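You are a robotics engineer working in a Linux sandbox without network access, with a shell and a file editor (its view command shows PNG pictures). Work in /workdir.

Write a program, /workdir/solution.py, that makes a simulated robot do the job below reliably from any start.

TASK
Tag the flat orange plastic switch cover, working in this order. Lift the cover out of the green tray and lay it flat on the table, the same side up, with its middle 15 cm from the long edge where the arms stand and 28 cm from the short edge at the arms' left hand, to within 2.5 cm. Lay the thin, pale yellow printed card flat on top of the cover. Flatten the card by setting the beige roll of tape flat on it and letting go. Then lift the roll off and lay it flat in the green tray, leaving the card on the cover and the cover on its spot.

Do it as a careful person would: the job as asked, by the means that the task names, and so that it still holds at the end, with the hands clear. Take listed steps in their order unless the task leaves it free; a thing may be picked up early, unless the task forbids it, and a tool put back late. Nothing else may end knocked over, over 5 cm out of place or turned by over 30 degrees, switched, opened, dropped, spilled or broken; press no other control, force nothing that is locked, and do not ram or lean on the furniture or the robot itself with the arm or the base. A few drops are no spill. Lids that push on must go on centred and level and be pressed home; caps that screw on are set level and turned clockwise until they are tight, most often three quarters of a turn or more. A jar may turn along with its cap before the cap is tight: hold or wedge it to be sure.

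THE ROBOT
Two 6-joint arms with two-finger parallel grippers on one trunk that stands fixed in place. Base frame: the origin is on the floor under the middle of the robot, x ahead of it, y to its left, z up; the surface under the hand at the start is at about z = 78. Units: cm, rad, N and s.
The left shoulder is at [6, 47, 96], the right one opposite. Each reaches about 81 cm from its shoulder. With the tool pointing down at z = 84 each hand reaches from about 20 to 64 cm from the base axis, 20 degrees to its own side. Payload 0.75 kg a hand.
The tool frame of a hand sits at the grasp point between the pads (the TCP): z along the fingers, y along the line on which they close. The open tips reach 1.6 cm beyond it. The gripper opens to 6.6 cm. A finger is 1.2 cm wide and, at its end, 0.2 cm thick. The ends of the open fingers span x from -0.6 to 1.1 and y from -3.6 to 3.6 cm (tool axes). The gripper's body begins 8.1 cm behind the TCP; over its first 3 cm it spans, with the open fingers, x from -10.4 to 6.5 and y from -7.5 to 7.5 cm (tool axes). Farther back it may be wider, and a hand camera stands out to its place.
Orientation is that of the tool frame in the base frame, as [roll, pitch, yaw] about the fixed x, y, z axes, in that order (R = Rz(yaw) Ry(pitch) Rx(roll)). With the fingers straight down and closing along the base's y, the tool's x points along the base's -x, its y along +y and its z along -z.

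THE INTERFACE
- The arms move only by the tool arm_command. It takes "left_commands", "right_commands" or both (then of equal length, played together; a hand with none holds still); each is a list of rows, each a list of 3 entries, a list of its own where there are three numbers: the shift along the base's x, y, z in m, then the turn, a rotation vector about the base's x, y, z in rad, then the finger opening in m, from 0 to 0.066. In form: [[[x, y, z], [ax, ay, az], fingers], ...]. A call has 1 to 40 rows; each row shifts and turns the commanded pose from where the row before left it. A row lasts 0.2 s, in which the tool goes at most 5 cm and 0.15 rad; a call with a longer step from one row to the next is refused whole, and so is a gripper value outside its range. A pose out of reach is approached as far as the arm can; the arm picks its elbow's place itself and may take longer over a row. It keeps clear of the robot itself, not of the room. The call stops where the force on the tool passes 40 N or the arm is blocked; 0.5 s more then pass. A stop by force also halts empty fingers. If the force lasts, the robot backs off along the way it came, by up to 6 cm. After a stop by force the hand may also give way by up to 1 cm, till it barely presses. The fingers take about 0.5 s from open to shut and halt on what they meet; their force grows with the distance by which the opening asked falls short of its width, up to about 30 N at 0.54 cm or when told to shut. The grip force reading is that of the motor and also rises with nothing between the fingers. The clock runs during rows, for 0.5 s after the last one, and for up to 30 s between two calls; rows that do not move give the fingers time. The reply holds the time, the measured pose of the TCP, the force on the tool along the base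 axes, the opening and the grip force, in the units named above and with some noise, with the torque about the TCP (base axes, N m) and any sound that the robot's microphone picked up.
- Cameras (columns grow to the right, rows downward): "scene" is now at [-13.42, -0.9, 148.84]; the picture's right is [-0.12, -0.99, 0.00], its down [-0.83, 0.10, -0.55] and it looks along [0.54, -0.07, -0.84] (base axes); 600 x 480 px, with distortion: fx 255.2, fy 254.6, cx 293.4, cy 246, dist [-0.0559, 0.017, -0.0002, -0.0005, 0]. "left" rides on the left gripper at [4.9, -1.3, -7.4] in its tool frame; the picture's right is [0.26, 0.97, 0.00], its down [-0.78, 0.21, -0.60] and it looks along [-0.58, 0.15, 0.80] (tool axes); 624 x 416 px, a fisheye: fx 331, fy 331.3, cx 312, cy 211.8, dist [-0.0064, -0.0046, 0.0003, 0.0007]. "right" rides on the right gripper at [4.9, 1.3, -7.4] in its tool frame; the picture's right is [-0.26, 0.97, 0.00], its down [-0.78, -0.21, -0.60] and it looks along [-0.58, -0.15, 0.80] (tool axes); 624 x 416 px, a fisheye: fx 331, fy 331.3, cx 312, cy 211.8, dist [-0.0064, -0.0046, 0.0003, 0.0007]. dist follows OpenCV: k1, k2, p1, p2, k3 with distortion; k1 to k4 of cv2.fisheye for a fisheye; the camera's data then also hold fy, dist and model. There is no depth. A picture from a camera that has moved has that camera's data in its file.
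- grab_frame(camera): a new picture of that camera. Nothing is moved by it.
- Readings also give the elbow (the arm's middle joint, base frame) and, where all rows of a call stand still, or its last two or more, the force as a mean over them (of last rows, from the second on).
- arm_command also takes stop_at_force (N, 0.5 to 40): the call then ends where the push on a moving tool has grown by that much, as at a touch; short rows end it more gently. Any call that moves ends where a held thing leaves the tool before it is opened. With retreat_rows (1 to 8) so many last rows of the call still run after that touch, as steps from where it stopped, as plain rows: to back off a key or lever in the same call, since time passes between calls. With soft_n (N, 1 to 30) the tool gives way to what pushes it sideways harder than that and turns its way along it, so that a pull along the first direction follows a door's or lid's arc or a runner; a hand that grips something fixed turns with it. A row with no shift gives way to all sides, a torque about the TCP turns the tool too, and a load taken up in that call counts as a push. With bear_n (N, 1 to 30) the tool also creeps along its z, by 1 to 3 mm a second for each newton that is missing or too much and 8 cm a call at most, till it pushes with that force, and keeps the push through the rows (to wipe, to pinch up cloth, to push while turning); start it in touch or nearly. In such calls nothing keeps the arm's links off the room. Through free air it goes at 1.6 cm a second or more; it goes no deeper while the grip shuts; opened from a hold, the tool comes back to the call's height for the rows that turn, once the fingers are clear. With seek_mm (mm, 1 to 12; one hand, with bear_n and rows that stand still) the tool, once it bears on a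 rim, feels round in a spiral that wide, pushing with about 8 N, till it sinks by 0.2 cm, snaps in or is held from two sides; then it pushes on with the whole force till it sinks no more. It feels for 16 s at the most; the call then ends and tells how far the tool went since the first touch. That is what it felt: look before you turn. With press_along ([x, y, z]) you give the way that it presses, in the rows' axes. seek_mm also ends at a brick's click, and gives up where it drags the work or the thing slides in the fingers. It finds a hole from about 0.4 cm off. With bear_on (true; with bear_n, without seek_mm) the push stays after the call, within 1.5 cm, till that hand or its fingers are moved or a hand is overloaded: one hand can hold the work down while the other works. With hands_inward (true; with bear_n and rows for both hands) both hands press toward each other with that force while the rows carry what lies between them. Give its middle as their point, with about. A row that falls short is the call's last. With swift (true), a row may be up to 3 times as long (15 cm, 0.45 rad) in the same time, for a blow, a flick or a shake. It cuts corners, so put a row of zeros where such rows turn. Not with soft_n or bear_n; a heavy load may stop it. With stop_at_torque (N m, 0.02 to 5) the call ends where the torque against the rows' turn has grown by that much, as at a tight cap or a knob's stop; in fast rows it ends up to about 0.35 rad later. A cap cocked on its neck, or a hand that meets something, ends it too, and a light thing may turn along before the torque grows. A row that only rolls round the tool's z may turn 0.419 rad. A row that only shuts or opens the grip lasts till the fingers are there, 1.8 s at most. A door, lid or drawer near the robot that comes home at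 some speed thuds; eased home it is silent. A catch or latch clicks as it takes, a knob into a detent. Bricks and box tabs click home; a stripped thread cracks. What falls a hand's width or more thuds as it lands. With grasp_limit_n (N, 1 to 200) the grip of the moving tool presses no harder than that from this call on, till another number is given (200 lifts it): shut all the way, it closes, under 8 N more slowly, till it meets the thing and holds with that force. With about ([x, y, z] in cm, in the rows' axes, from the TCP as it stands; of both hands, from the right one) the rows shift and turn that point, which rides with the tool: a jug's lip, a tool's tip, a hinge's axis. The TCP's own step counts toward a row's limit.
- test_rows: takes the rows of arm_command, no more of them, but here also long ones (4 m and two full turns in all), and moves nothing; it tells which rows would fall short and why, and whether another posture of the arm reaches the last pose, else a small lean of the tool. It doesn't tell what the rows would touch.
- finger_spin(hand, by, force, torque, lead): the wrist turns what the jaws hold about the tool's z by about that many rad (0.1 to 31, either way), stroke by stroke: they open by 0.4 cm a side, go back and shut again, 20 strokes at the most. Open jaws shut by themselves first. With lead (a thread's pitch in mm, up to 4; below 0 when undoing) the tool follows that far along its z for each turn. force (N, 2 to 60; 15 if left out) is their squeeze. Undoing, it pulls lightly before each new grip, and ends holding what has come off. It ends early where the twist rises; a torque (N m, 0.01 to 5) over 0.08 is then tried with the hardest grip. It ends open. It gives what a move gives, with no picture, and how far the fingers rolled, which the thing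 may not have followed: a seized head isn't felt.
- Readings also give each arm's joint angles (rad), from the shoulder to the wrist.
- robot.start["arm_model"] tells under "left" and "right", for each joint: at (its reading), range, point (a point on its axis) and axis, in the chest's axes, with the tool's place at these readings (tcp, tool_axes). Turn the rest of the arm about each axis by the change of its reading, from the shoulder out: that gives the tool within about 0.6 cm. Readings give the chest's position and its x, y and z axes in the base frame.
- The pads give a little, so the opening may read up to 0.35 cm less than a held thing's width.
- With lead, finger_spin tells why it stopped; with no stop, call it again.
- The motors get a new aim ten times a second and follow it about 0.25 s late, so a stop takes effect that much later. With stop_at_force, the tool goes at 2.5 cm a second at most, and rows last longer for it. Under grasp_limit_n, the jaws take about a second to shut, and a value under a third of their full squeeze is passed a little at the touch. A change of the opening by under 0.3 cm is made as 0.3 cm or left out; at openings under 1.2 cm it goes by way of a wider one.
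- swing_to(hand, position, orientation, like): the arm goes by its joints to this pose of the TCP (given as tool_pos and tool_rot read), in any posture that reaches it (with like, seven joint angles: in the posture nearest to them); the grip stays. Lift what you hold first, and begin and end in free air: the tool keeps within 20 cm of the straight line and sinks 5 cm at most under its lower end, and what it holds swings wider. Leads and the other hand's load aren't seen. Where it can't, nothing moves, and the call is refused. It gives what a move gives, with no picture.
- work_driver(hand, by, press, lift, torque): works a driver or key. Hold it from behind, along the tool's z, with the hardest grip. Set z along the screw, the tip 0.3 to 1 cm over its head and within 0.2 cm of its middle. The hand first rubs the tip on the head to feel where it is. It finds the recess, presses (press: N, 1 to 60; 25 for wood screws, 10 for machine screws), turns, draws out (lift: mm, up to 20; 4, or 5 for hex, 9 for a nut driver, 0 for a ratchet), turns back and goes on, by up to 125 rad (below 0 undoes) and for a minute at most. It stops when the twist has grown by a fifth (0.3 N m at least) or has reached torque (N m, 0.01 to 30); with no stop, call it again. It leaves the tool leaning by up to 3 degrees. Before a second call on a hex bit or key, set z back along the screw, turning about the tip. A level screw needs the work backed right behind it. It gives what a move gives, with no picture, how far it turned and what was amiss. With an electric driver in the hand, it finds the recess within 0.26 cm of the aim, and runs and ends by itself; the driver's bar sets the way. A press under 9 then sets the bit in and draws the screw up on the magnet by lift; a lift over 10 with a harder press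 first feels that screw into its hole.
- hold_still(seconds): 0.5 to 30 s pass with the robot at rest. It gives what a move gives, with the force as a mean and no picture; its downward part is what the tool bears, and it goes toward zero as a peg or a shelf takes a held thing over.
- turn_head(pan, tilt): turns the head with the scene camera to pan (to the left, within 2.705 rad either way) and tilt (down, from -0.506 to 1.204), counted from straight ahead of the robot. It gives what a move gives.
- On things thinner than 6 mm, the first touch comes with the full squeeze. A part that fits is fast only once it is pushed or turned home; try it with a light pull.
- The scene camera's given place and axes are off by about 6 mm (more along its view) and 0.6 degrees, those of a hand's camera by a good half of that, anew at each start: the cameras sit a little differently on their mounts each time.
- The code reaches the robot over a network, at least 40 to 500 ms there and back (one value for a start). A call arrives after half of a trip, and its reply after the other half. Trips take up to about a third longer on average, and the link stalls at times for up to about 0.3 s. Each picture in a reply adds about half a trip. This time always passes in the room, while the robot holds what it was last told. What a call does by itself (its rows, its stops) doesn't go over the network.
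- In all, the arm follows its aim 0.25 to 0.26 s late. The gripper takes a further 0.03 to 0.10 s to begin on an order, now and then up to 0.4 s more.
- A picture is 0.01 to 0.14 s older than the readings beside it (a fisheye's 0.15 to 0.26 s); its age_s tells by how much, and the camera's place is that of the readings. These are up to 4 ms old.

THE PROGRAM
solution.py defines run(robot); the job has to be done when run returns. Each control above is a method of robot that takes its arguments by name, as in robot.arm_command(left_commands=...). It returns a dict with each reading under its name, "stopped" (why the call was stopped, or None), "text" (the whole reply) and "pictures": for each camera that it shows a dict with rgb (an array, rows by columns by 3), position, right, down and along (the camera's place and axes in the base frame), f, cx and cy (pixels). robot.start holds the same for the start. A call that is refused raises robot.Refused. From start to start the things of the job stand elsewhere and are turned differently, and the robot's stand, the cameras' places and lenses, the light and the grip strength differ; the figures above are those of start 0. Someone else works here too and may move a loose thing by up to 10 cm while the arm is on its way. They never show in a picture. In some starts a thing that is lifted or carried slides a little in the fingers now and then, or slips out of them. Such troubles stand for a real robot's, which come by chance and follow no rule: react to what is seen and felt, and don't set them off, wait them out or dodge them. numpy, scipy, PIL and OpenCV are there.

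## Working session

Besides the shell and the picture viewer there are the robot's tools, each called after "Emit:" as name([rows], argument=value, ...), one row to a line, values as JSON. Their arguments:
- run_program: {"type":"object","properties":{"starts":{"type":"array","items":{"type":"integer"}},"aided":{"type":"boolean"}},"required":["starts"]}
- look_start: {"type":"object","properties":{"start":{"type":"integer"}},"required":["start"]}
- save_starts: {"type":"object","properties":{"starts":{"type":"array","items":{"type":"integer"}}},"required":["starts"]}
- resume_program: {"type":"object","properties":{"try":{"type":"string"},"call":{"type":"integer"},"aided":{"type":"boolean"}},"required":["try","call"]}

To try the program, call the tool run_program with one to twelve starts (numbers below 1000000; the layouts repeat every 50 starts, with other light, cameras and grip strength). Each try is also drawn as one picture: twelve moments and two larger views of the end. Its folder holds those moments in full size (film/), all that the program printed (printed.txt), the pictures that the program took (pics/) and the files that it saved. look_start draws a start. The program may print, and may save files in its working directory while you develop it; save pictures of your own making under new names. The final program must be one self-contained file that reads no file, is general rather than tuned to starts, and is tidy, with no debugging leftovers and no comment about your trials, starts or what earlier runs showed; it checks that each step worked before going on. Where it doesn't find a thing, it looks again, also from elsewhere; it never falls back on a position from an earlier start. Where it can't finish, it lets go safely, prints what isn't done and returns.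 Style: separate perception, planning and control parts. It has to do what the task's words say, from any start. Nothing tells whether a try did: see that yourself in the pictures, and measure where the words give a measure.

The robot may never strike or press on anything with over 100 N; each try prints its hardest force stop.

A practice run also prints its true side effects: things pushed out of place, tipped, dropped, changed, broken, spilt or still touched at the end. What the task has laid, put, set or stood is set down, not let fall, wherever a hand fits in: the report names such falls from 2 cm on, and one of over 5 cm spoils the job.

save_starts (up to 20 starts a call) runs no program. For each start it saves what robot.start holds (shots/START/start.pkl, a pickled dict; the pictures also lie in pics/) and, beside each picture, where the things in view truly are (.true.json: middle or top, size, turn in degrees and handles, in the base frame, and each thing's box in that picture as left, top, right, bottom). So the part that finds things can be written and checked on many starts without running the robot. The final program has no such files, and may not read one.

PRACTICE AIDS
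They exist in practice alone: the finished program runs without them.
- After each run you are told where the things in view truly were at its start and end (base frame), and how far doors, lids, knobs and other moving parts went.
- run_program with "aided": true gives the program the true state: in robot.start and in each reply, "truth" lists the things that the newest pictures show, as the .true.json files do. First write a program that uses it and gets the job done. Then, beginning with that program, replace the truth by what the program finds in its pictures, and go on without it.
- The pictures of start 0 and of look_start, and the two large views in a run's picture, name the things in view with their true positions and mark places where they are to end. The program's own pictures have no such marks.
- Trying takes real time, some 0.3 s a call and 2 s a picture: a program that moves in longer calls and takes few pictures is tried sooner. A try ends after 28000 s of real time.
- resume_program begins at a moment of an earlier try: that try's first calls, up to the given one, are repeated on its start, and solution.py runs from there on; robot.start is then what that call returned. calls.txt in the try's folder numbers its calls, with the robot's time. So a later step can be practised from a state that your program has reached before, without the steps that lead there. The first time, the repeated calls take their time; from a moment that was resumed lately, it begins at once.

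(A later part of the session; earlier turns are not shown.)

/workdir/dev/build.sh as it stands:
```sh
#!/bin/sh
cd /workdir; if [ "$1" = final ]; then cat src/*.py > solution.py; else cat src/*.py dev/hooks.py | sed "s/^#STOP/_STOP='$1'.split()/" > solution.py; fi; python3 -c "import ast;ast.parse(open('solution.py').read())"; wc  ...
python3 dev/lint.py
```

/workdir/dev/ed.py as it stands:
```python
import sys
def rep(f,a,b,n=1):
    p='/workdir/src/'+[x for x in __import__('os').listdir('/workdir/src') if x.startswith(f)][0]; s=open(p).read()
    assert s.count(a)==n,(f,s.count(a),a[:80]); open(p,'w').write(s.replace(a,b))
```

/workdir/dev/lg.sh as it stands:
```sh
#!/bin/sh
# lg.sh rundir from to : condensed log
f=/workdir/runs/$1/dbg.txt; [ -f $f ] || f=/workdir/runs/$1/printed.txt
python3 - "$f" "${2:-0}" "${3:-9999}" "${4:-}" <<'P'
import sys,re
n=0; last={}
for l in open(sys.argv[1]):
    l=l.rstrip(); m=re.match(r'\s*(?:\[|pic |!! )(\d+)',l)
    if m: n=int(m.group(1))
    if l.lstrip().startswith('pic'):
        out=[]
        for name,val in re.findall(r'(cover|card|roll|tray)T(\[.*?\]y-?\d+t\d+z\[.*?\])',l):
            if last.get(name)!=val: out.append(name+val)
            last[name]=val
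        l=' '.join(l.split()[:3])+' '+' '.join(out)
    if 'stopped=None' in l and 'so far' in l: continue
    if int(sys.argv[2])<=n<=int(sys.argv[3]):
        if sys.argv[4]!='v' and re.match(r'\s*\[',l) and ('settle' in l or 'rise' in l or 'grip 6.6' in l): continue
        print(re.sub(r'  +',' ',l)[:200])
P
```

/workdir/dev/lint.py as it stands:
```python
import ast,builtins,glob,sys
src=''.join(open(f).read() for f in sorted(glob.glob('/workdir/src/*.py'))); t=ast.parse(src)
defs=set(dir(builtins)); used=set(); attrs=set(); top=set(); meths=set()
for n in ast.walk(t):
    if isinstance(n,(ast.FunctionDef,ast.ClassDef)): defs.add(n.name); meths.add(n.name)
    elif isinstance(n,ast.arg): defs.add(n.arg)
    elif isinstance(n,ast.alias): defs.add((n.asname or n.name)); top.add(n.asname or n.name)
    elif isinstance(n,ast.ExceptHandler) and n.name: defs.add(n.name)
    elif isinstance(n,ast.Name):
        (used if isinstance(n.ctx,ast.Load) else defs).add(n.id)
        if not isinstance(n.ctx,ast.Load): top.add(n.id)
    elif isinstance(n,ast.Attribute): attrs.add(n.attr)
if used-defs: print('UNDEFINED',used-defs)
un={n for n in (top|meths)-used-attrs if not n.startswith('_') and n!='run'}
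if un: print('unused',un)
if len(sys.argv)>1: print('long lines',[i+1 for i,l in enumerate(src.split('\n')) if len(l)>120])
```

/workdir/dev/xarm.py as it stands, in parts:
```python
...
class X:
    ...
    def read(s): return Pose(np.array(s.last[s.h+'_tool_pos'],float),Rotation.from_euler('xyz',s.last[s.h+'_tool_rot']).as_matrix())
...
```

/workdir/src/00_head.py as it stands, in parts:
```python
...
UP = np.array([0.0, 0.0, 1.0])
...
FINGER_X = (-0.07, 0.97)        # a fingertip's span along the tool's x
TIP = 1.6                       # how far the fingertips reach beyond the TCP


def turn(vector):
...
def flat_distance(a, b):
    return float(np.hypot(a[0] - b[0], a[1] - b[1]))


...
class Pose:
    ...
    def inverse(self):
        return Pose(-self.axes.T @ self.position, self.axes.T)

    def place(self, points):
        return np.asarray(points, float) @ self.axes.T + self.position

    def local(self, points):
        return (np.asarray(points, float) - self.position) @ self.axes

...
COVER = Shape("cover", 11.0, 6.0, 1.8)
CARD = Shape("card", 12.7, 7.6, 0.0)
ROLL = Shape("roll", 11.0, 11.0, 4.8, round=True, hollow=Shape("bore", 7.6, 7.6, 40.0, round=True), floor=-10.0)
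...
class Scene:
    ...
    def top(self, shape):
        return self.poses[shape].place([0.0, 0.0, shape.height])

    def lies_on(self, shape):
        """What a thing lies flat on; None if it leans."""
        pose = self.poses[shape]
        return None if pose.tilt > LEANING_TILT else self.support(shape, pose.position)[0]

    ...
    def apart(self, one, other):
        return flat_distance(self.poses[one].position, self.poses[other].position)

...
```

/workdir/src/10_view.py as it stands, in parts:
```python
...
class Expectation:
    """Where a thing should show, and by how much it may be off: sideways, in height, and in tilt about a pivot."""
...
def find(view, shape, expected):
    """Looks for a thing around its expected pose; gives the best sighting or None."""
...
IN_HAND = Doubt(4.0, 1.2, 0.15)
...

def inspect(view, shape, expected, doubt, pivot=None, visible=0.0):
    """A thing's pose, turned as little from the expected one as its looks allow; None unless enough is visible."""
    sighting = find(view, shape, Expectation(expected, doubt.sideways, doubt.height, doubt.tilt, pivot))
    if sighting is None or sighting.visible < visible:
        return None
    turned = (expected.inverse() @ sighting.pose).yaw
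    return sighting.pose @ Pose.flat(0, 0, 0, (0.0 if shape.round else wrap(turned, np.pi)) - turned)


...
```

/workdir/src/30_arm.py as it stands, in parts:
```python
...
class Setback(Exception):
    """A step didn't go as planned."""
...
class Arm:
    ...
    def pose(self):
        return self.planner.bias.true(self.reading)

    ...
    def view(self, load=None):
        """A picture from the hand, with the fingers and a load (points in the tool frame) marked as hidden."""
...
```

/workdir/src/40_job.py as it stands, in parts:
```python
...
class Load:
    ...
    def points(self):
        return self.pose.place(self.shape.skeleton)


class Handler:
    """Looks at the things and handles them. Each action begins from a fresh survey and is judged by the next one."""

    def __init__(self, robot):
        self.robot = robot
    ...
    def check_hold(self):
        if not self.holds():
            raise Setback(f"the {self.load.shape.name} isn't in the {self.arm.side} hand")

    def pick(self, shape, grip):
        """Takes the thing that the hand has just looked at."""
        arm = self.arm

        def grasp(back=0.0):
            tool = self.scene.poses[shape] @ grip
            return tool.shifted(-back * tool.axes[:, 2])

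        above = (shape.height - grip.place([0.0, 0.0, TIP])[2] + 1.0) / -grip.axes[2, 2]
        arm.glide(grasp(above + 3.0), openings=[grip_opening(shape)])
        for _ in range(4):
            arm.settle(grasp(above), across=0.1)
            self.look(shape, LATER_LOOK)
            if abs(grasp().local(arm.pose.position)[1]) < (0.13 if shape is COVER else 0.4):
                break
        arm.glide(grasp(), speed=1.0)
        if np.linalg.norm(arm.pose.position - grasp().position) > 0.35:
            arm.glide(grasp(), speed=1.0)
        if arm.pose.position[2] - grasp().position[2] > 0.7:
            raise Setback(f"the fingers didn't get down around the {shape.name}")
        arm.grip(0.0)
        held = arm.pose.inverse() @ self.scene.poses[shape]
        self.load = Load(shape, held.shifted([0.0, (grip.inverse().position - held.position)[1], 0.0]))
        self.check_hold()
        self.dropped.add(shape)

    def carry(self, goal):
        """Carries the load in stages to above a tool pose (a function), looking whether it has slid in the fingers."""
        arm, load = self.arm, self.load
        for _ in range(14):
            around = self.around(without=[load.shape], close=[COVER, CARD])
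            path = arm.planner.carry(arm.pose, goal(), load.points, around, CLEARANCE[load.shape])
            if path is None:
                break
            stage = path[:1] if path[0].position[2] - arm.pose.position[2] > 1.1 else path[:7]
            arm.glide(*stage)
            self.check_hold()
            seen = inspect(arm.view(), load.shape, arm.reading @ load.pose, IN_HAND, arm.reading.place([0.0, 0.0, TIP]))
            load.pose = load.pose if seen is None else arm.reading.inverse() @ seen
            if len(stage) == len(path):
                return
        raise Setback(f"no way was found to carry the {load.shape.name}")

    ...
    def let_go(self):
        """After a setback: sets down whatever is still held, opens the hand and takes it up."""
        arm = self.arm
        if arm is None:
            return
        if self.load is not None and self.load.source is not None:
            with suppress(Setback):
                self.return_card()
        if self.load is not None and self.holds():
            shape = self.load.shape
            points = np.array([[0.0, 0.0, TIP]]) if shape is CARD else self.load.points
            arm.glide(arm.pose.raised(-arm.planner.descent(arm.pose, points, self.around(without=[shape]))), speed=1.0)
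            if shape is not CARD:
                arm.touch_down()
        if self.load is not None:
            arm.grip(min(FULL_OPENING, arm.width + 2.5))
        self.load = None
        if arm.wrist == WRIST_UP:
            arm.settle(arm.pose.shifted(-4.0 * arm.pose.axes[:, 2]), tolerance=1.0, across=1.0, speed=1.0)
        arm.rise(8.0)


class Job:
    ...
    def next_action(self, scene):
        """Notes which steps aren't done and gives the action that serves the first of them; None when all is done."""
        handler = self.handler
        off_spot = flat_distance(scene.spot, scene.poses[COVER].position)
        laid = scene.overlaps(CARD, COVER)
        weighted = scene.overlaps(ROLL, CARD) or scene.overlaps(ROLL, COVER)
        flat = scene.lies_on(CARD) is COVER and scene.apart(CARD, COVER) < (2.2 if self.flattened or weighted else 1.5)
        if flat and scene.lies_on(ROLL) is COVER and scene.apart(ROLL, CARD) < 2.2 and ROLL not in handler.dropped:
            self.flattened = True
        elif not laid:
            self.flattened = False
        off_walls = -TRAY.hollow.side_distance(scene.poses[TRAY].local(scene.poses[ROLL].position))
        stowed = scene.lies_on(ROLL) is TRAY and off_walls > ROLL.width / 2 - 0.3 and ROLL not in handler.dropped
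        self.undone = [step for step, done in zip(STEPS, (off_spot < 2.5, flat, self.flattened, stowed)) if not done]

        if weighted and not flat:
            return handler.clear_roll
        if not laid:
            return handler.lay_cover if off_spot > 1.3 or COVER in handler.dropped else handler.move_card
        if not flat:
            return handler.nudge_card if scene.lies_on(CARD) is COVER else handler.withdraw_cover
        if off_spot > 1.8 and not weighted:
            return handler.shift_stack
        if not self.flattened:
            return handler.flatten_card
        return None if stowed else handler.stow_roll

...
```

```bash
cd /workdir && cat > /tmp/e.py <<'E'
exec(open('dev/ed.py').read())
rep('10','''def inspect(view, shape, expected, doubt, pivot=None, visible=0.0):
    """A thing's pose, turned as little from the expected one as its looks allow; None unless enough is visible."""
    sighting = find(view, shape, Expectation(expected, doubt.sideways, doubt.height, doubt.tilt, pivot))
    if sighting is None or sighting.visible < visible:
''','''def inspect(view, shape, expected, doubt, pivot=None, visible=0.0, matched=0.0):
    """A thing's pose, turned as little from the expected one as its looks allow; None unless it's seen well enough."""
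    sighting = find(view, shape, Expectation(expected, doubt.sideways, doubt.height, doubt.tilt, pivot))
    if sighting is None or sighting.visible < visible or sighting.matched < matched:
''')
rep('40','''        arm, load = self.arm, self.load
        for _ in range(14):
''','''        arm, load, source = self.arm, self.load, self.arm.pose.position
        for _ in range(14):
''')
rep('40','''            self.check_hold()
            seen = inspect(arm.view(), load.shape, arm.reading @ load.pose, IN_HAND, arm.reading.place([0.0, 0.0, TIP]))
            load.pose = load.pose if seen is None else arm.reading.inverse() @ seen
            if len(stage) == len(path):
''','''            self.check_hold()
            self.inspect_load()
            if load.shape is ROLL and load.depth < 1.0 and flat_distance(arm.pose.position, source) < 1.5:
                raise Setback("the roll has slid to the fingertips and needs a new grip")
            if len(stage) == len(path):
''')
rep('40','''    def carry(self, goal):
''','''    def inspect_load(self):
        """Takes note of how the load now sits in the fingers, if the hand's camera shows that clearly."""
        reading, load = self.arm.reading, self.load
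        seen = inspect(self.arm.view(), load.shape, reading @ load.pose, IN_HAND, reading.place(TIPS), matched=0.77)
        if seen is not None:
            load.pose = reading.inverse() @ seen

    def carry(self, goal):
''')
rep('40','''        return self.pose.place(self.shape.skeleton)
''','''        return self.pose.place(self.shape.skeleton)

    @property
    def depth(self):
        """How far the fingertips reach below the thing's top."""
        return self.shape.height - self.pose.local(TIPS)[2]
''')
rep('40','grip.place([0.0, 0.0, TIP])[2]','grip.place(TIPS)[2]')
rep('40','np.array([[0.0, 0.0, TIP]]) if','TIPS[None] if')
rep('00','''TIP = 1.6                       # how far the fingertips reach beyond the TCP
''','''TIP = 1.6                       # how far the fingertips reach beyond the TCP
TIPS = TIP * UP                 # the point between them, in the tool frame
''')
rep('40','''        flat = scene.lies_on(CARD) is COVER and scene.apart(CARD, COVER) < (2.2 if self.flattened or weighted else 1.5)
''','''        leeway = 2.2 if weighted else 1.8 if self.flattened else 1.5
        flat = scene.lies_on(CARD) is COVER and scene.apart(CARD, COVER) < leeway
''')
E
python3 /tmp/e.py && dev/build.sh && grep -n "0.0, 0.0, TIP\]" src/*.py; cat src/27_card.py
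```

```text
2234 solution.py

def tipped(pose, pivot, azimuth, angle):
    """A pose turned about a level axis through a pivot, so that what pointed toward azimuth dips by an angle."""
    swing = turn(angle * heading(azimuth + np.pi / 2))
    return Pose(pivot + swing @ (pose.position - pivot), swing @ pose.axes)


def azimuth_of(pose):
    """Which way a pose's z axis points, seen from above."""
    return float(np.arctan2(pose.axes[1, 2], pose.axes[0, 2]))


def card_grips(card, azimuth):
    """Tool poses (in the card's frame) that hold the card by its faces with a level hand pointing toward azimuth."""
    forward = heading(azimuth - card.yaw)
    axes = tool_axes(azimuth - card.yaw, np.pi / 2, -np.pi / 2)
    for aside in np.arange(-5.0, 5.1, 1.0):
        line = aside * axes[:, 0] + np.arange(-8.0, 0.0, 0.05)[:, None] * forward
        on_card = line[CARD.side_distance(line) < 0.0]
        if len(on_card):
            depth = -CARD.side_distance(on_card[0] + CARD_OVERLAP * forward)
            if depth > 0.9:
                cost = 0.05 * aside ** 2 + 1.5 * (CARD_OVERLAP - depth)
                yield Choice(cost, at_finger(on_card[0], axes, CARD_OVERLAP))


def under_card(held, opening):
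    """The pose of a hand that has opened this wide with its lower finger where it was in the held pose."""
    return held.shifted(-held.axes[:, 1] * opening / 2)


def backed_off(tool, distance, height=0.0):
    """A nearly level tool pose, drawn back from where it points and raised."""
    return tool.shifted(-distance * heading(azimuth_of(tool))).raised(height)


def near_edge(tool):
    """Where the edge of a held card crosses the fingers."""
    return tool.place([np.mean(FINGER_X), 0.0, TIP - CARD_OVERLAP])


@dataclass
class Pinch:
    """The open hand around the card's overhang, the shut hand with the card's far end on the table, and the grip."""
    opened: Pose
    shut: Pose
    grip: Pose
    dip: float


def pinch_choices(planner, scene, azimuths, dips=np.radians([8, 14, 20])):
    """For each grip from each azimuth, the cheapest way to take the overhanging card by its faces."""
    card = scene.poses[CARD]
    around = Surroundings(scene, without=[CARD])
    for azimuth in azimuths:
        for grip in card_grips(card, azimuth):
            level, choices = card @ grip.pose, []
            room = scene.corner.local(level.place([[x, 0.0, TIP] for x in FINGER_X]))[:, 1].min()
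            length = np.max((card.place(CARD.corners) - near_edge(level)) @ heading(azimuth))
            for dip in dips if room > 0.4 else ():
                dipped = tipped(level, near_edge(level), azimuth, dip)
                opened = under_card(dipped, FULL_OPENING).raised(-1.2)
                shut = opened.raised(max(0.0, length * np.sin(dip) - 2.2))
                cost = (grip.cost + 8.0 * dip ** 2 + 0.1 * length + 2.0 * np.exp(-room / 0.5)
                        + planner.cost(opened, FULL_OPENING, around, WRIST_UP))
                if cost < np.inf and planner.room(backed_off(opened, 6.5, 5.0), WRIST_UP) > 0.0:
                    choices.append(Choice(cost, then=Pinch(opened, shut, grip.pose, dip)))
            if choices:
                yield cheapest(choices)


def card_viewpoint(planner, scene, tool, margin):
    """A level tool pose, moved along the table's edge until the hand's camera sees all of the card with a margin."""
    corners = scene.poses[CARD].place(CARD.corners)
    for step in range(9):
        aside = tool.shifted(-step * scene.corner.axes[:, 0])
        if planner.room(aside, WRIST_UP) < 0.0:
            return tool.shifted(-max(step - 1, 0) * scene.corner.axes[:, 0])
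        if aside.local(corners)[:, 0].max() < CAMERA_X - margin:
            break
    return aside


@dataclass
class Laying:
    """The card's final pose, the grip, and the way down: the card pivots on the cover while the hand's dip grows."""
    card: Pose
    grip: Pose
    azimuth: float
    reach: float        # from the card's near edge to the pivot
    tilt: float         # of the card and the hand when the card first touches
    dip: float          # of the hand when it lets go

    @property
    def touch(self):
        return self.reach * np.sin(self.tilt)

    def tool(self, height, opening=None):
        """The tool pose when the card's near edge is so high over the cover; it levers shut fingers a little apart."""
        level = self.card @ self.grip
        tilt = np.arcsin(min(height, self.touch) / self.reach)
        dip = np.interp(height, [CARD_RELEASE, self.touch], [self.dip, self.tilt])
        shift = height * UP + self.reach * (1.0 - np.cos(tilt)) * heading(self.azimuth)
        opening = CARD_OVERLAP * np.sin(dip - tilt) if opening is None else opening
        return under_card(tipped(level, near_edge(level), self.azimuth, dip).shifted(shift), opening)

    def viewpoint(self):
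        """The tool pose from which the hand's camera sees the whole cover below the held card."""
        axes = self.tool(0.0).axes
        return Pose(self.card.position - axes @ [-0.5, 6.5, 10.5], axes)

    def stations(self):
        """Tool poses along the way, last to first, with the fingers' opening at each."""
        lowered = self.tool(0.0, FULL_OPENING)
        yield backed_off(lowered, 2.0), FULL_OPENING
        yield lowered, FULL_OPENING
        yield self.tool(CARD_RELEASE), 0.0
        yield self.tool(self.touch), 0.0
        yield self.viewpoint(), 0.0


def pivot_reach(cover, card, edge, azimuth):
    """How far from its near edge a laid card last lies on the cover, and how far it stands out beyond that."""
    corners = card.place(CARD.corners)
    outlines = (points[:, :2].astype(np.float32) for points in (corners, cover.place(COVER.rim(0.0))))
    shared = cv2.intersectConvexConvex(*outlines)[1][:, 0]
    reach = np.max((shared - edge[:2]) @ heading(azimuth)[:2])
    return reach, np.max((corners - edge) @ heading(azimuth)) - reach


def laying_choices(planner, scene, grip, azimuths):
    """For each azimuth, the best way to lay the held card: far end first, the lower finger ending beside the cover."""
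    cover = scene.poses[COVER]
    around = Surroundings(scene, without=[CARD], close=[COVER])
    others = Surroundings(scene, without=[CARD, COVER])
    for azimuth in azimuths:
        centred, choices = Pose.flat(*scene.top(COVER), azimuth - azimuth_of(grip)), []
        for offset in np.arange(0.0, 2.1, 0.2):
            card = centred.shifted(-offset * heading(azimuth))
            if COVER.side_distance(cover.local((card @ grip).place([[x, 0.0, TIP] for x in FINGER_X]))).min() > 0.3:
                break
        if others.from_things(card.place(CARD.skeleton)).min() < -0.3:
            continue
        reach, beyond = pivot_reach(cover, card, near_edge(card @ grip), azimuth)
        for tilt, dip in np.radians([(22, 32), (22, 38), (27, 32), (27, 38), (32, 38)]):
            laying = Laying(card, grip, azimuth, reach, tilt, dip)
            if beyond * np.sin(tilt) < COVER.height - 0.4 and laying.touch > CARD_RELEASE + 0.8:
                cost = planner.worst_cost(laying.stations(), around, WRIST_UP)
                wedging = 30.0 * max(0.0, tilt - 0.48)      # a steep card can make the cover shoot out from under it
                choices.append(Choice(cost + 5.0 * dip ** 2 + wedging + offset + 0.5 * beyond
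                                      + 2.0 * np.sin(card.yaw - cover.yaw) ** 2, then=laying))
        yield cheapest(choices)


def plan_laying(planner, scene, grip, azimuths=np.radians(np.arange(-150, 61, 2.5))):
    return cheapest(laying_choices(planner, scene, grip, azimuths))


def laying_cost(planner, scene, grip):
    """What it will cost to lay the card from a grip, given that the very best way may then not be open."""
    choices = by_cost(laying_choices(planner, scene, grip, np.radians(np.arange(-150, 61, 7.5))))
    best, second = [*(choice.cost for choice in choices), np.inf, np.inf][:2]
    return min(second, best + 2.0)


def plan_pinch(planner, scene, azimuths=np.radians(np.arange(-110, -19, 7.5))):
    """The cheapest way to take the overhanging card, counting what laying it down will then cost."""
    best, easy_laying = Choice(np.inf), 5.2
    for pinch in by_cost(pinch_choices(planner, scene, azimuths)):
        if pinch.cost + easy_laying < best.cost:
            best = cheapest([best, pinch.plus(laying_cost(planner, scene, pinch.then.grip))])
    return best


def overhang_goal(scene):
    """The y (in the corner's frame) at which the card's middle should lie to be taken."""
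    card = scene.corner.inverse() @ scene.poses[CARD]
    reach = card.place(CARD.corners)[:, 1].max() - card.position[1]
    return min(-CARD_INSIDE, CARD_OVERHANG - reach)


@dataclass
class Stroke:
    """One arm's shut fingertips, with these tool axes, start at a point (from a thing's top) and go by a shift."""
    side: str
    axes: np.ndarray
    point: np.ndarray
    shift: np.ndarray

    def start(self, scene, shape):
        return at_finger(scene.top(shape) + self.point, self.axes)


def finger_choices(planner, point):
    """Tool axes with which to work at a point with the shut fingertips, which lose their hold if they lean more."""
    toward = point - planner.model.shoulder
    for aside, tilt, roll in product((0.0, -0.5, 0.5), np.radians([10, 22, 32, 39]), np.radians([0, -45, -90, 45, 90])):
        axes = tool_axes(np.arctan2(toward[1], toward[0]) + aside, tilt, roll)
        if planner.posture(viewpoint(axes, point)) is not None:
            yield Choice(4.0 * tilt ** 3 + 3.0 * (tilt > 0.6) + 0.5 * abs(aside), then=axes)


def slide_cost(planner, scene, shape, stroke):
    """The cost of the most awkward pose along a stroke that presses on a thing."""
    around = Surroundings(scene, without=[shape], close=[COVER, CARD])
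    tool = stroke.start(scene, shape).raised(0.8)
    shares = np.linspace(0.0, 1.0, 1 + int(np.ceil(np.linalg.norm(stroke.shift) / 4.0)))
    return planner.worst_cost(((tool.shifted(share * stroke.shift), 0.0) for share in shares), around)


def plan_slide(planners, scene, shape, point, shift):
    """The cheapest way to press on a thing at a point and slide it by a shift, or by a part of it at first."""
    def judged(planner, hand, share):
        stroke = Stroke(planner.side, hand.then, point, share * shift)
        return Choice(0.5 * (hand.cost + slide_cost(planner, scene, shape, stroke)), then=stroke)

    starts = [Choice(judged(planner, hand, 0.0).cost, then=(planner, hand))
              for planner in planners for hand in finger_choices(planner, scene.top(shape))]
    shares = [1.0] + [share for share in (0.7, 0.5, 0.35, 0.2) if share * np.linalg.norm(shift) > 3.5]
    best = Choice(np.inf)
    for share, start in product(shares, by_cost(starts)):
        unfinished = 0.0 if share == 1.0 else 3.0 - 2.0 * share
        if start.cost + unfinished < best.cost:
            best = cheapest([best, judged(*start.then, share).plus(unfinished)])
    return best


def plan_centring(planners, scene):
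    """The stroke that slides the cover to the middle of the tray."""
    shift = (scene.poses[TRAY].position - scene.poses[COVER].position) * LEVEL
    return plan_slide(planners, scene, COVER, np.zeros(3), shift)


def plan_cover_shift(planners, scene):
    """The stroke that slides the cover over the table to its spot, provided that nothing lies in its way."""
    cover, around = scene.poses[COVER], Surroundings(scene, without=[COVER], close=[CARD, ROLL])
    shift = (scene.spot - cover.position) * LEVEL
    gaps = [around.from_things(cover.place(COVER.skeleton) + share * shift).min() for share in np.linspace(0.0, 1.0, 9)]
    if scene.lies_on(COVER) is not TABLE or min(gaps[1:]) < np.clip(gaps[0], 0.1, 0.4):
        return Choice(np.inf)
    return plan_slide(planners, scene, COVER, np.zeros(3), shift)


def plan_stack_shift(planners, scene):
    """The stroke that slides the cover back onto its spot together with the card that lies on it."""
    point = (scene.top(COVER) - scene.poses[CARD].position) / 2
    return plan_slide(planners, scene, CARD, point, (scene.spot - scene.poses[COVER].position) * LEVEL)


def plan_withdrawal(planners, scene):
    """The stroke that slides the cover out from under a card that leans on it, by a part of it that has no window."""
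    card, cover = scene.poses[CARD], scene.poses[COVER]
    around = Surroundings(scene, without=[COVER], close=[CARD])

    def bare(point):
        return min(CARD.side_distance(card.levelled().local(cover.place(point))), 2.0) - 0.4 * np.linalg.norm(point)

    solid = [[0.0, y, 0.0] for y in np.arange(-2.0, 2.1)] + list(box_points((-4.4, 4.4), (2.2, 2.2), (0.0, 0.0)))
    point = cover.axes @ max((side * np.array(point) for point in solid for side in (-1, 1)), key=bare)
    for length, aside in product(np.arange(3.0, 13.0), (0.0, -0.5, 0.5, -1.0, 1.0)):
        shift = length * about_z(aside) @ unit((cover.position - card.position) * LEVEL)
        moved = cover.shifted(shift).place(COVER.skeleton)
        free = CARD.side_distance(card.levelled().local(moved)).min() > 1.5 and around.from_things(moved).min() > 0.0
        if free and TABLE.side_distance(scene.table.local(moved)).max() < 0.0:
            return plan_slide(planners, scene, COVER, point, shift)
    return Choice(np.inf)


def nudge(planner, scene, axes):
    """The stroke with given tool axes that pushes the card by its edge toward the cover's middle, and its cost."""
    card = scene.poses[CARD]
    missing = (scene.poses[COVER].position - card.position) * LEVEL
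    forward = unit(missing)
    around = Surroundings(scene, without=[CARD], close=[COVER])
    tool = at_finger([*card.position[:2], TABLE_Z + 0.9], axes)
    finger = tool.place(np.vstack([finger_corners(0.0, side, back=0.6) for side in (-1, 1)]))
    back = next(b for b in np.arange(0.0, 12.0, 0.1)
                if CARD.side_distance(card.local(finger - b * forward)).min() > 0.0) + RUN_UP
    costs = [planner.cost(tool.shifted((run - back) * forward), 0.0, around)
             for run in np.arange(0.0, RUN_UP + min(np.linalg.norm(missing), 4.0), 0.25)]
    free = int(np.argmax(np.r_[costs, np.inf] == np.inf))
    if 0.25 * free < RUN_UP + 0.6:
        return Choice(np.inf)
    cost = costs[0] + 0.25 * (len(costs) - free) + 2.0 * abs(axes[:, 1] @ forward) - 2.0 * axes[:, 2] @ forward
    return Choice(cost, then=Stroke(planner.side, axes, tool.place([np.mean(FINGER_X), 0.0, TIP]) - back * forward
                                    - card.position, 0.25 * (free - 1) * forward))


def plan_nudge(planners, scene):
    choices = []
    for planner in planners:
        for hand in finger_choices(planner, scene.poses[CARD].position):
            stroke = nudge(planner, scene, hand.then)
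            choices.append(Choice(hand.cost + stroke.cost, then=stroke.then))
    return cheapest(choices)


def plan_drag(planners, scene):
    """The next straight stroke that slides the card toward a place at the left edge where the left hand can take it."""
    card = scene.poses[CARD]
    start = scene.corner.local(card.position)
    around = Surroundings(scene, without=[CARD])
    skeleton = card.place(CARD.skeleton) + COVER.height / 2 * UP
    gap = min(0.5, around.from_things(skeleton).min() - 0.1)
    points = [scene.corner.axes @ [-1.0, -1.5, 0.0], *(CARD.corners * [0.78, 0.64, 0.0] @ card.axes.T)]
    goals = {x: np.array([x, overhang_goal(scene), start[2]])
             for x in sorted({start[0], *np.arange(10.0, 40.0, 4.0)}, key=lambda x: abs(x - start[0]))}

    def stroke_to(via):
        """Presses near the card's middle or, if that's hard to reach, on a corner that stays over the table."""
        shift = scene.corner.axes @ (via - start)
        return cheapest(plan_slide(planners, scene, CARD, point, shift).plus(0.0 if point is points[0] else 2.0)
                        for point in points if scene.corner.local(card.position + point + shift)[1] < -2.0)

    def passable(a, b):
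        shifts = (np.linspace(a, b, 2 + int(flat_distance(a, b))) - start) @ scene.corner.axes.T
        return around.from_things((skeleton + shifts[:, None]).reshape(-1, 3)).min() > gap

    @cache
    def pinch_cost(x):
        later = scene.with_pose(CARD, card.shifted(scene.corner.axes @ (goals[x] - start)))
        return plan_pinch(planners[0], later, np.radians([-90, -75, -60, -45, -30])).cost

    def best_route(routes):
        best = Choice(np.inf)
        for via, x in routes:
            cost = 0.15 * (flat_distance(start, via) + flat_distance(via, goals[x]))
            promising = flat_distance(start, via) > 0.4 and cost + 7.0 < best.cost
            if promising and passable(start, via) and passable(via, goals[x]) and cost + pinch_cost(x) < best.cost:
                best = cheapest([best, stroke_to(via).plus(cost + pinch_cost(x))])
        return best

    straight = best_route((goal, x) for x, goal in goals.items())
    bent = ((np.array([x + dx, start[1] + dy, start[2]]), x) for x, dy, dx in product(goals, (0, 5, -5), (0, 6, -6)))
    return straight if straight.cost < np.inf else best_route(bent).plus(3.0)


def plan_clearing(planners, scene):
    """A free place for the roll, away from the cover's spot and, if possible, off the card's way to the left edge."""
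    others = Surroundings(scene, without=[ROLL])

    def room(position):
        gap = others.from_things(position + ROLL.skeleton + 0.3 * UP).min()
        moved = flat_distance(position, scene.poses[ROLL].position)
        return min(gap + 6.0, flat_distance(position, scene.spot) - 5.0, moved)

    def frees_card(position):
        return plan_drag(planners, scene.with_pose(ROLL, Pose.flat(*position))).cost < np.inf

    places = [scene.corner.place([x, y, 0.0]) for x, y in product((7.0, 28.0, 34.0), np.arange(-7.0, -50.0, -7.0))]
    places = [position for position in sorted(places, key=room, reverse=True)[:8]
              if room(position) > 7.0 and plan_transfer(planners, scene, ROLL, position) is not None]
    return next(filter(frees_card, places), places[0] if places else None)
```

Emit:
run_program(starts=[150,157,128,159,160,161,162,164,165,166,167,168], aided=true)

```text
start 150: the program ran to its end; ended at 257 s after 139 calls; force stops 0; side effects: none; picture: runs/044_start150/film.png
truly, at the start (base frame, cm): blank switch cover middle [52.9, -35.0, 79.7], turned 0.0 degrees; moulder table top [55.0, -30.0, 78.0], turned 0.0 degrees; head route card middle [63.1, 14.9, 78.0], turned 21.0 degrees; tape roll middle [45.8, 12.5, 80.4], turned 174.0 degrees; moulder good tray top [52.9, -35.0, 78.8], turned 0.0 degrees; moulder good tray middle [52.9, -35.0, 81.0], turned 0.0 degrees; measuring jug middle [55.9, -60.0, 85.2], turned 90.0 degrees
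truly, at the end (base frame, cm): blank switch cover middle [50.3, -7.1, 78.9], turned 62.0 degrees; moulder table top [55.0, -30.0, 78.0], turned 0.0 degrees; head route card middle [49.9, -7.4, 79.8], turned 62.0 degrees; tape roll middle [53.4, -35.1, 81.2], turned -164.0 degrees; moulder good tray top [52.9, -35.0, 78.8], turned 0.0 degrees; measuring jug middle [55.9, -60.0, 85.2], turned 90.0 degrees; moulder good tray middle [52.9, -35.0, 81.0], turned 0.0 degrees
Done.

start 157: the program ran to its end; ended at 223 s after 134 calls; force stops 0; side effects: none; picture: runs/044_start157/film.png
truly, at the start (base frame, cm): blank switch cover middle [45.0, -26.7, 79.7], turned 0.0 degrees; moulder table top [50.0, -25.0, 78.0], turned 0.0 degrees; head route card middle [63.6, 17.5, 78.0], turned -119.0 degrees; tape roll middle [45.9, 14.3, 80.4], turned 35.0 degrees; moulder good tray top [45.0, -26.7, 78.8], turned 0.0 degrees; moulder good tray middle [45.0, -26.7, 81.0], turned 0.0 degrees; measuring jug middle [48.0, -51.7, 85.2], turned 90.0 degrees
truly, at the end (base frame, cm): blank switch cover middle [45.5, -2.4, 78.9], turned 87.0 degrees; moulder table top [50.0, -25.0, 78.0], turned 0.0 degrees; head route card middle [46.4, -3.1, 79.8], turned -79.0 degrees; tape roll middle [44.8, -27.4, 81.2], turned 41.0 degrees; moulder good tray top [45.0, -26.7, 78.8], turned 0.0 degrees; measuring jug middle [48.0, -51.7, 85.2], turned 90.0 degrees; moulder good tray middle [45.0, -26.7, 81.0], turned 0.0 degrees
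Done.

start 128: the program ran to its end; ended at 348 s after 185 calls; force stops 0; side effects: none; picture: runs/044_start128/film.png
truly, at the start (base frame, cm): blank switch cover middle [50.6, -30.0, 79.7], turned 0.0 degrees; moulder table top [50.0, -25.0, 78.0], turned 0.0 degrees; head route card middle [64.7, 16.7, 78.0], turned -152.0 degrees; tape roll middle [39.4, 10.1, 80.4], turned -153.0 degrees; moulder good tray top [50.6, -30.0, 78.8], turned 0.0 degrees; moulder good tray middle [50.6, -30.0, 81.0], turned 0.0 degrees; measuring jug middle [53.6, -55.0, 85.2], turned 90.0 degrees
truly, at the end (base frame, cm): blank switch cover middle [45.6, -2.2, 78.9], turned 47.0 degrees; moulder table top [50.0, -25.0, 78.0], turned 0.0 degrees; head route card middle [46.1, -2.8, 79.8], turned -90.0 degrees; tape roll middle [50.8, -29.8, 81.2], turned -150.0 degrees; moulder good tray top [50.6, -30.0, 78.8], turned 0.0 degrees; measuring jug middle [53.6, -55.0, 85.2], turned 90.0 degrees; moulder good tray middle [50.6, -30.0, 81.0], turned 0.0 degrees
Setback: the right hand doesn't see the cover where it was | Done.

start 159: the program ran to its end; ended at 278 s after 135 calls; force stops 0; side effects: none; picture: runs/044_start159/film.png
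truly, at the start (base frame, cm): blank switch cover middle [49.9, -30.0, 79.7], turned 0.0 degrees; moulder table top [50.0, -25.0, 78.0], turned 0.0 degrees; head route card middle [56.6, 14.1, 78.0], turned -147.0 degrees; tape roll middle [37.8, 10.4, 80.4], turned 118.0 degrees; moulder good tray top [49.9, -30.0, 78.8], turned 0.0 degrees; moulder good tray middle [49.9, -30.0, 81.0], turned 0.0 degrees; measuring jug middle [52.9, -55.0, 85.2], turned 90.0 degrees
truly, at the end (base frame, cm): blank switch cover middle [45.0, -1.5, 78.9], turned 59.0 degrees; moulder table top [50.0, -25.0, 78.0], turned 0.0 degrees; head route card middle [45.3, -2.4, 79.8], turned -93.0 degrees; tape roll middle [50.8, -30.7, 81.2], turned 79.0 degrees; moulder good tray top [49.9, -30.0, 78.8], turned 0.0 degrees; measuring jug middle [52.9, -55.0, 85.2], turned 90.0 degrees; moulder good tray middle [49.9, -30.0, 81.0], turned 0.0 degrees
Done.

start 160: the program ran to its end; ended at 229 s after 133 calls; force stops 0; side effects: none; picture: runs/044_start160/film.png
truly, at the start (base frame, cm): blank switch cover middle [50.0, -29.4, 79.7], turned 0.0 degrees; moulder table top [55.0, -20.0, 78.0], turned 0.0 degrees; head route card middle [67.9, 21.6, 78.0], turned -121.0 degrees; tape roll middle [45.1, 19.6, 80.4], turned 26.0 degrees; moulder good tray top [50.0, -29.4, 78.8], turned 0.0 degrees; moulder good tray middle [50.0, -29.4, 81.0], turned 0.0 degrees
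truly, at the end (base frame, cm): blank switch cover middle [50.5, 1.5, 78.9], turned 59.0 degrees; moulder table top [55.0, -20.0, 78.0], turned 0.0 degrees; head route card middle [51.3, 1.9, 79.8], turned -86.0 degrees; tape roll middle [50.2, -29.3, 81.2], turned 53.0 degrees; moulder good tray top [50.0, -29.4, 78.8], turned 0.0 degrees; measuring jug middle [53.0, -54.4, 85.2], turned 90.0 degrees; moulder good tray middle [50.0, -29.4, 81.0], turned 0.0 degrees
Done.

start 161: the program ran to its end; ended at 230 s after 134 calls; force stops 0; side effects: none; picture: runs/044_start161/film.png
truly, at the start (base frame, cm): blank switch cover middle [50.5, -30.0, 79.7], turned 0.0 degrees; moulder table top [50.0, -25.0, 78.0], turned 0.0 degrees; head route card middle [64.6, 16.2, 78.0], turned -74.0 degrees; tape roll middle [42.1, 8.6, 80.4], turned -22.0 degrees; moulder good tray top [50.5, -30.0, 78.8], turned 0.0 degrees; moulder good tray middle [50.5, -30.0, 81.0], turned 0.0 degrees
truly, at the end (base frame, cm): blank switch cover middle [44.5, -1.6, 78.9], turned 47.0 degrees; moulder table top [50.0, -25.0, 78.0], turned 0.0 degrees; head route card middle [45.2, -1.6, 79.8], turned 4.0 degrees; tape roll middle [50.4, -30.5, 81.2], turned -16.0 degrees; moulder good tray top [50.5, -30.0, 78.8], turned 0.0 degrees; measuring jug middle [53.5, -55.0, 85.2], turned 90.0 degrees; moulder good tray middle [50.5, -30.0, 81.0], turned 0.0 degrees
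Done.

start 162: the program ran to its end; ended at 231 s after 127 calls; force stops 0; side effects: none; picture: runs/044_start162/film.png
truly, at the start (base frame, cm): blank switch cover middle [53.5, -30.0, 79.7], turned 0.0 degrees; moulder table top [50.0, -25.0, 78.0], turned 0.0 degrees; head route card middle [64.1, 17.6, 78.0], turned 45.0 degrees; tape roll middle [43.5, 9.9, 80.4], turned -110.0 degrees; moulder good tray top [53.5, -30.0, 78.8], turned 0.0 degrees; moulder good tray middle [53.5, -30.0, 81.0], turned 0.0 degrees
truly, at the end (base frame, cm): blank switch cover middle [44.5, -3.3, 78.9], turned 91.0 degrees; moulder table top [50.0, -25.0, 78.0], turned 0.0 degrees; head route card middle [45.9, -2.5, 79.8], turned 112.0 degrees; tape roll middle [53.5, -30.1, 81.2], turned -100.0 degrees; moulder good tray top [53.5, -30.0, 78.8], turned 0.0 degrees; measuring jug middle [56.5, -55.0, 85.2], turned 90.0 degrees; moulder good tray middle [53.5, -30.0, 81.0], turned 0.0 degrees
Done.

start 164: the program ran to its end; ended at 214 s after 129 calls; force stops 0; side effects: none; picture: runs/044_start164/film.png
truly, at the start (base frame, cm): blank switch cover middle [53.3, -35.0, 79.7], turned 0.0 degrees; moulder table top [50.0, -30.0, 78.0], turned 0.0 degrees; head route card middle [62.0, 12.6, 78.0], turned 131.0 degrees; tape roll middle [41.2, 9.6, 80.4], turned 143.0 degrees; moulder good tray top [53.3, -35.0, 78.8], turned 0.0 degrees; moulder good tray middle [53.3, -35.0, 81.0], turned 0.0 degrees
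truly, at the end (base frame, cm): blank switch cover middle [44.6, -7.9, 78.9], turned -2.0 degrees; moulder table top [50.0, -30.0, 78.0], turned 0.0 degrees; head route card middle [44.4, -8.1, 79.8], turned -175.0 degrees; tape roll middle [52.9, -35.0, 81.2], turned 145.0 degrees; moulder good tray top [53.3, -35.0, 78.8], turned 0.0 degrees; measuring jug middle [56.3, -60.0, 85.2], turned 90.0 degrees; moulder good tray middle [53.3, -35.0, 81.0], turned 0.0 degrees
Done.

start 165: the program ran to its end; ended at 250 s after 134 calls; force stops 0; side effects: none; picture: runs/044_start165/film.png
truly, at the start (base frame, cm): blank switch cover middle [49.8, -35.0, 79.7], turned 0.0 degrees; moulder table top [50.0, -30.0, 78.0], turned 0.0 degrees; head route card middle [54.9, 10.9, 78.0], turned 104.0 degrees; tape roll middle [40.4, 5.9, 80.4], turned 180.0 degrees; moulder good tray top [49.8, -35.0, 78.8], turned 0.0 degrees; moulder good tray middle [49.8, -35.0, 81.0], turned 0.0 degrees
truly, at the end (base frame, cm): blank switch cover middle [45.4, -8.0, 78.9], turned -14.0 degrees; moulder table top [50.0, -30.0, 78.0], turned 0.0 degrees; head route card middle [44.9, -7.7, 79.8], turned 172.0 degrees; tape roll middle [49.5, -34.9, 81.2], turned -179.0 degrees; moulder good tray top [49.8, -35.0, 78.8], turned 0.0 degrees; measuring jug middle [52.8, -60.0, 85.2], turned 90.0 degrees; moulder good tray middle [49.8, -35.0, 81.0], turned 0.0 degrees
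Done.

start 166: the program ran to its end; ended at 289 s after 163 calls; force stops 0; side effects: none; picture: runs/044_start166/film.png
truly, at the start (base frame, cm): blank switch cover middle [55.6, -30.0, 79.7], turned 0.0 degrees; moulder table top [55.0, -25.0, 78.0], turned 0.0 degrees; head route card middle [67.6, 20.1, 78.0], turned 25.0 degrees; tape roll middle [41.9, 12.0, 80.4], turned -178.0 degrees; moulder good tray top [55.6, -30.0, 78.8], turned 0.0 degrees; measuring jug middle [58.6, -55.0, 85.2], turned 90.0 degrees
truly, at the end (base frame, cm): blank switch cover middle [50.1, -2.8, 78.9], turned 60.0 degrees; moulder table top [55.0, -25.0, 78.0], turned 0.0 degrees; head route card middle [49.6, -2.9, 79.8], turned 82.0 degrees; tape roll middle [55.6, -29.8, 81.2], turned -127.0 degrees; moulder good tray top [55.6, -30.0, 78.8], turned 0.0 degrees; measuring jug middle [58.6, -55.0, 85.2], turned 90.0 degrees; moulder good tray middle [55.6, -30.0, 81.0], turned 0.0 degrees
Setback: the right hand doesn't see the cover where it was | Done.

start 167: the program ran to its end; ended at 267 s after 148 calls; force stops 0; side effects: none; picture: runs/044_start167/film.png
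truly, at the start (base frame, cm): blank switch cover middle [53.7, -25.0, 79.7], turned 0.0 degrees; moulder table top [55.0, -20.0, 78.0], turned 0.0 degrees; head route card middle [60.7, 20.5, 78.0], turned 104.0 degrees; tape roll middle [45.3, 12.8, 80.4], turned -85.0 degrees; moulder good tray top [53.7, -25.0, 78.8], turned 0.0 degrees; measuring jug middle [56.7, -50.0, 85.2], turned 90.0 degrees; moulder good tray middle [53.7, -25.0, 81.0], turned 0.0 degrees
truly, at the end (base frame, cm): blank switch cover middle [48.7, 2.8, 78.9], turned 43.0 degrees; moulder table top [55.0, -20.0, 78.0], turned 0.0 degrees; head route card middle [49.4, 2.8, 79.8], turned -178.0 degrees; tape roll middle [54.5, -25.0, 81.2], turned -48.0 degrees; moulder good tray top [53.7, -25.0, 78.8], turned 0.0 degrees; measuring jug middle [56.7, -50.0, 85.2], turned 90.0 degrees; moulder good tray middle [53.7, -25.0, 81.0], turned 0.0 degrees
Setback: the roll has slid to the fingertips and needs a new grip | Done.

start 168: the program ran to its end; ended at 252 s after 146 calls; force stops 0; side effects: none; picture: runs/044_start168/film.png
truly, at the start (base frame, cm): blank switch cover middle [55.5, -30.0, 79.7], turned 0.0 degrees; moulder table top [55.0, -25.0, 78.0], turned 0.0 degrees; head route card middle [70.1, 19.7, 78.0], turned 30.0 degrees; tape roll middle [54.4, 18.2, 80.4], turned 53.0 degrees; moulder good tray top [55.5, -30.0, 78.8], turned 0.0 degrees; moulder good tray middle [55.5, -30.0, 81.0], turned 0.0 degrees
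truly, at the end (base frame, cm): blank switch cover middle [50.4, -2.3, 78.9], turned 62.0 degrees; moulder table top [55.0, -25.0, 78.0], turned 0.0 degrees; head route card middle [50.5, -2.9, 79.8], turned 66.0 degrees; tape roll middle [55.0, -29.8, 81.2], turned 83.0 degrees; moulder good tray top [55.5, -30.0, 78.8], turned 0.0 degrees; measuring jug middle [58.5, -55.0, 85.2], turned 90.0 degrees; moulder good tray middle [55.5, -30.0, 81.0], turned 0.0 degrees
Done.
```

```bash
cd /workdir; python3 dev/chk.py '044*'; grep -n -B6 "slid to the fingertips" runs/044_start167/dbg.txt | cut -c1-200; dev/lg.sh 044_start159 0 32 | cut -c1-170; dev/lg.sh 044_start161 0 32 | grep -v "^ \[" | cut -c1-170
```

```text
044_start128 C!CCKKKRT. roll-card[-0.9 -0.2  2.4] t0 card-cover[ 0.5 -0.6  0.9] t0 az5 dip27-38 r7.6
044_start150 CKKRT. roll-card[-0.4 -0.7  2.4] t0 card-cover[-0.4 -0.3  0.9] t0 az-15 dip27-38 r8.1
044_start157 CKKRT. roll-card[0.2 0.3 2.4] t0 card-cover[ 0.9 -0.7  0.9] t0 az-12 dip27-38 r10.0
044_start159 CKKRT. roll-card[-0.3  0.4  2.4] t0 card-cover[ 0.3 -0.6  0.9] t0 az10 dip27-38 r7.5
044_start160 CKKRT. roll-card[-0.6 -0.1  2.4] t0 card-cover[0.9 0.4 0.9] t0 az-10 dip27-38 r8.4
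044_start161 CKKRT. roll-card[ 0.  -0.4  2.4] t0 card-cover[0.7 0.  0.9] t0 az5 dip22-32 r12.2
044_start162 CKKRT. roll-card[-0.2 -0.5  2.4] t0 card-cover[1.4 0.8 0.9] t0 az5 dip27-38 r8.0
044_start164 CKKRT. roll-card[ 0.1 -0.1  2.4] t0 card-cover[-0.2 -0.2  0.9] t0 az-2 dip22-32 r13.4
044_start165 CKKRT. roll-card[ 0.7 -0.3  2.4] t0 card-cover[-0.5  0.3  0.9] t0 az-12 dip22-32 r12.9
044_start166 C!CCKKRT. roll-card[ 0.5 -0.1  2.4] t0 card-cover[-0.5 -0.1  0.9] t0 az-5 dip27-38 r7.5
044_start167 CKKR!RT. roll-card[-0.2 -0.2  2.4] t0 card-cover[0.7 0.  0.9] t0 az5 dip22-32 r12.4
044_start168 CKKRT. roll-card[-0.1  0.3  2.4] t0 card-cover[ 0.1 -0.6  0.9] t0 az2 dip27-38 r7.5
105-  locate roll exp [45.37 12.41 78.  ]y-2 -> [45.31 12.3  78.  ]y-2 lean[-0.3  1.1 -0. ] rise-0.10 vis0.64 m0.92 odd0.5
106-  [86 t149] l at[45.79 17.06 80.94] w4.36 pick err[-0.07  0.12 -0.02][-0.5 -0.1  0.1]
107-  [87 t151] l at[45.95 17.03 80.97] w1.94 grip 0.0 32.6
108-  [88 t152] l at[45.96 17.21 86.2 ] w1.61 carry err[ 0.01  0.18 -0.57][0.6 0.6 0.4]
109-   pic 89 left coverT[48.7, 2.8, 78.9]y43t0z[78.0, 79.8] cardT[49.4, 2.8, 79.8]y-178t0z[79.8, 79.9] rollT[46.3, 13.4, 82.8]y-71t5z[79.8, 85.8]
110-  inspect roll rel [ 0.74  0.37 -2.75][0.5 4.1 0. ] vis0.54 m0.89 odd0.5
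111:Setback: the roll has slid to the fingertips and needs a new grip
pic 4 scene cover[49.9, -30.0, 79.7]y0t0z[78.8, 80.6] card[56.6, 14.1, 78.0]y-147t0z[78.0, 78.0] roll[37.8, 10.4, 80.4]y118t0z[78.0, 82.8]
SURVEY corner [29.83 25.95 78. ]y0 tray[ 20.4 -55.98 0. ]y0 cover[ 20.65 -56.2 0.8 ]y-0 card[ 27.09 -11.07 0. ]y35 roll[ 8.16 -14.99 0. ]y1
STEP lay_cover
LEG cover right tilt20lo [ 50.85 -30.11 78.8 ]y-0 -> [45.02 -1.95 78. ]y60
 [6 t13] r at[ 44.66 -30.25 88.97] w6.60 swing_to err[-0.42 -0.15 -0.17][-0.7 0.6 -0.2] q [ 0.49 0.18 1.98 -0.26 0.7 0.67]
pic 7 right 
 locate cover exp [ 50.85 -30.11 78.8 ]y-0 -> [ 50.04 -29.67 78.8 ]y-0 lean[ 1.5 0.4 -1.4] rise0.04 vis1.00 m1.00 odd0.3
pic 8 scene 
 inspect cover rel None vis0.36 m1.00 odd0.0
 [9 t16] r at[ 48.43 -29.6 85.42] w6.60 pick err[ 0.08 0.07 -0.5 ][ 0.1 -0.1 0. ]
pic 12 right 
 locate cover exp [ 50.04 -29.67 78.8 ]y-0 -> [ 49.94 -29.57 78.8 ]y0 lean[ 1.2 0.6 -1.4] rise0.06 vis0.69 m1.00 odd0.3
 [13 t21] r at[ 50.07 -29.64 80.94] w6.60 pick err[ 0.01 -0.07 -0.01][-0.1 -0.1 -0.1]
 [14 t22] r at[ 50.27 -29.64 80.99] w5.88 grip 0.0 33.0
 [15 t24] r at[ 50.25 -29.74 83.36] w5.88 carry err[-0.02 -0.1 -0.33][-0.3 0.6 -0.4]
pic 16 right cover[50.0, -30.1, 82.1]y0t1z[81.1, 83.1]
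 inspect cover rel [0.15 0.05 0.05][ 0.1 -0.5 -0.1] vis0.57 m1.00 odd0.1
 [17 t28] r at[ 47.99 -18.51 89.29] w5.88 carry err[ 0.14 -0.16 0.15][ 0.6 -0.1 -0.4]
pic 18 right cover[47.8, -18.9, 88.0]y24t1z[87.1, 89.0]
 inspect cover rel [-0.02 -0.06 -0.03][ 0.1 0.1 -0. ] vis0.58 m1.00 odd0.0
 [19 t31] r at[45.64 -7.23 83.02] w5.88 carry err[ 0.18 -0.25 -0.15][ 0.4 0.8 -0.1]
pic 20 right cover[45.6, -7.7, 81.8]y48t1z[80.8, 82.8]
 inspect cover rel [-0.02 -0.02 -0.01][0.1 0. 0.1] vis0.58 m1.00 odd0.0
 [21 t34] r at[44.13 -1.26 82.92] w5.88 carry err[-0.06 -0.07 -0.26][0.1 0.2 0.2]
pic 22 right cover[44.2, -1.7, 81.7]y61t1z[80.7, 82.7]
 inspect cover rel [-0.02 0.03 -0.01][ 0. -0. 0.1] vis0.57 m1.00 odd0.0
pic 23 scene cover[44.2, -1.7, 81.7]y61t1z[80.8, 82.7]
 inspect cover rel None nofit
 [26 t41] r at[44.53 -0.86 80.09] w5.88 touch_down F [3.38, 3.86, 8.32]
 [28 t46] r at[43.18 -2.78 86.1 ] w6.60 put err[ 0.01 0.21 -0.56][-0.6 0.2 0.3]
pic 31 scene cover[44.6, -1.4, 78.9]y60t0z[78.0, 79.8]
SURVEY corner [29.77 25.95 78. ]y0 tray[ 20.35 -56.03 0. ]y0 cover[ 14.99 -26.99 0. ]y60 card[ 27.13 -11.13 0. ]y34 roll[ 8.19 -15.01 0. ]y1
STEP move_card
PINCH None
DRAG 10.3 (array([-0.07, 8.31, 0. ]), np.float64(22.0))
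DRAG 10.3 (array([-0.07, 8.31, 0. ]), np.float64(22.0))
pic 4 scene cover[50.5, -30.0, 79.7]y0t0z[78.8, 80.6] card[64.6, 16.2, 78.0]y-74t0z[78.0, 78.0] roll[42.1, 8.6, 80.4]y-22t0z[78.0, 82.8]
SURVEY corner [31.06 25.7 78. ]y-0 tray[ 20.84 -56.04 0. ]y-0 cover[ 21.03 -56.29 0.8 ]y-2 card[35.5 -8.94 0. ]y-73 roll[ 12.53 -16.72 0. ]y-0
STEP lay_cover
LEG cover right tilt20lo [ 51.97 -30.63 78.8 ]y-3 -> [46. -2.33 78. ]y45
pic 7 right 
 locate cover exp [ 51.97 -30.63 78.8 ]y-3 -> [ 50.84 -30.32 78.8 ]y-3 lean[ 2.2 -1.1 -2.8] rise0.19 vis1.00 m1.00 odd0.7
pic 8 scene 
 inspect cover rel None nofit
pic 13 right 
 locate cover exp [ 50.84 -30.32 78.8 ]y-3 -> [ 50.71 -30.14 78.8 ]y-3 lean[ 1.9 -0.8 -2.8] rise0.27 vis0.70 m1.00 odd0.5
pic 16 right 
 locate cover exp [ 50.71 -30.14 78.8 ]y-3 -> [ 50.7 -30.11 78.8 ]y-2 lean[ 1.9 -0.7 -2.8] rise0.27 vis0.75 m1.00 odd0.1
pic 20 right cover[50.7, -29.8, 81.5]y0t1z[80.5, 82.6]
 inspect cover rel [ 0.01 0.03 -0.62][ 0.8 0.6 -0. ] vis0.58 m1.00 odd0.5
pic 22 right cover[48.9, -18.1, 88.4]y19t1z[87.4, 89.4]
 inspect cover rel [ 0.04 -0.03 -0.09][-0. 0.1 0. ] vis0.59 m1.00 odd0.1
pic 24 right cover[45.8, -7.2, 81.6]y38t1z[80.6, 82.6]
 inspect cover rel [-0.04 -0.01 0.01][ 0. 0. -0.] vis0.60 m1.00 odd0.0
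pic 26 right cover[44.5, -1.5, 87.0]y48t1z[86.1, 88.0]
 inspect cover rel [ 0.02 0.02 -0. ][ 0.1 0.1 -0.1] vis0.60 m1.00 odd0.0
pic 27 scene 
 inspect cover rel None nofit
```

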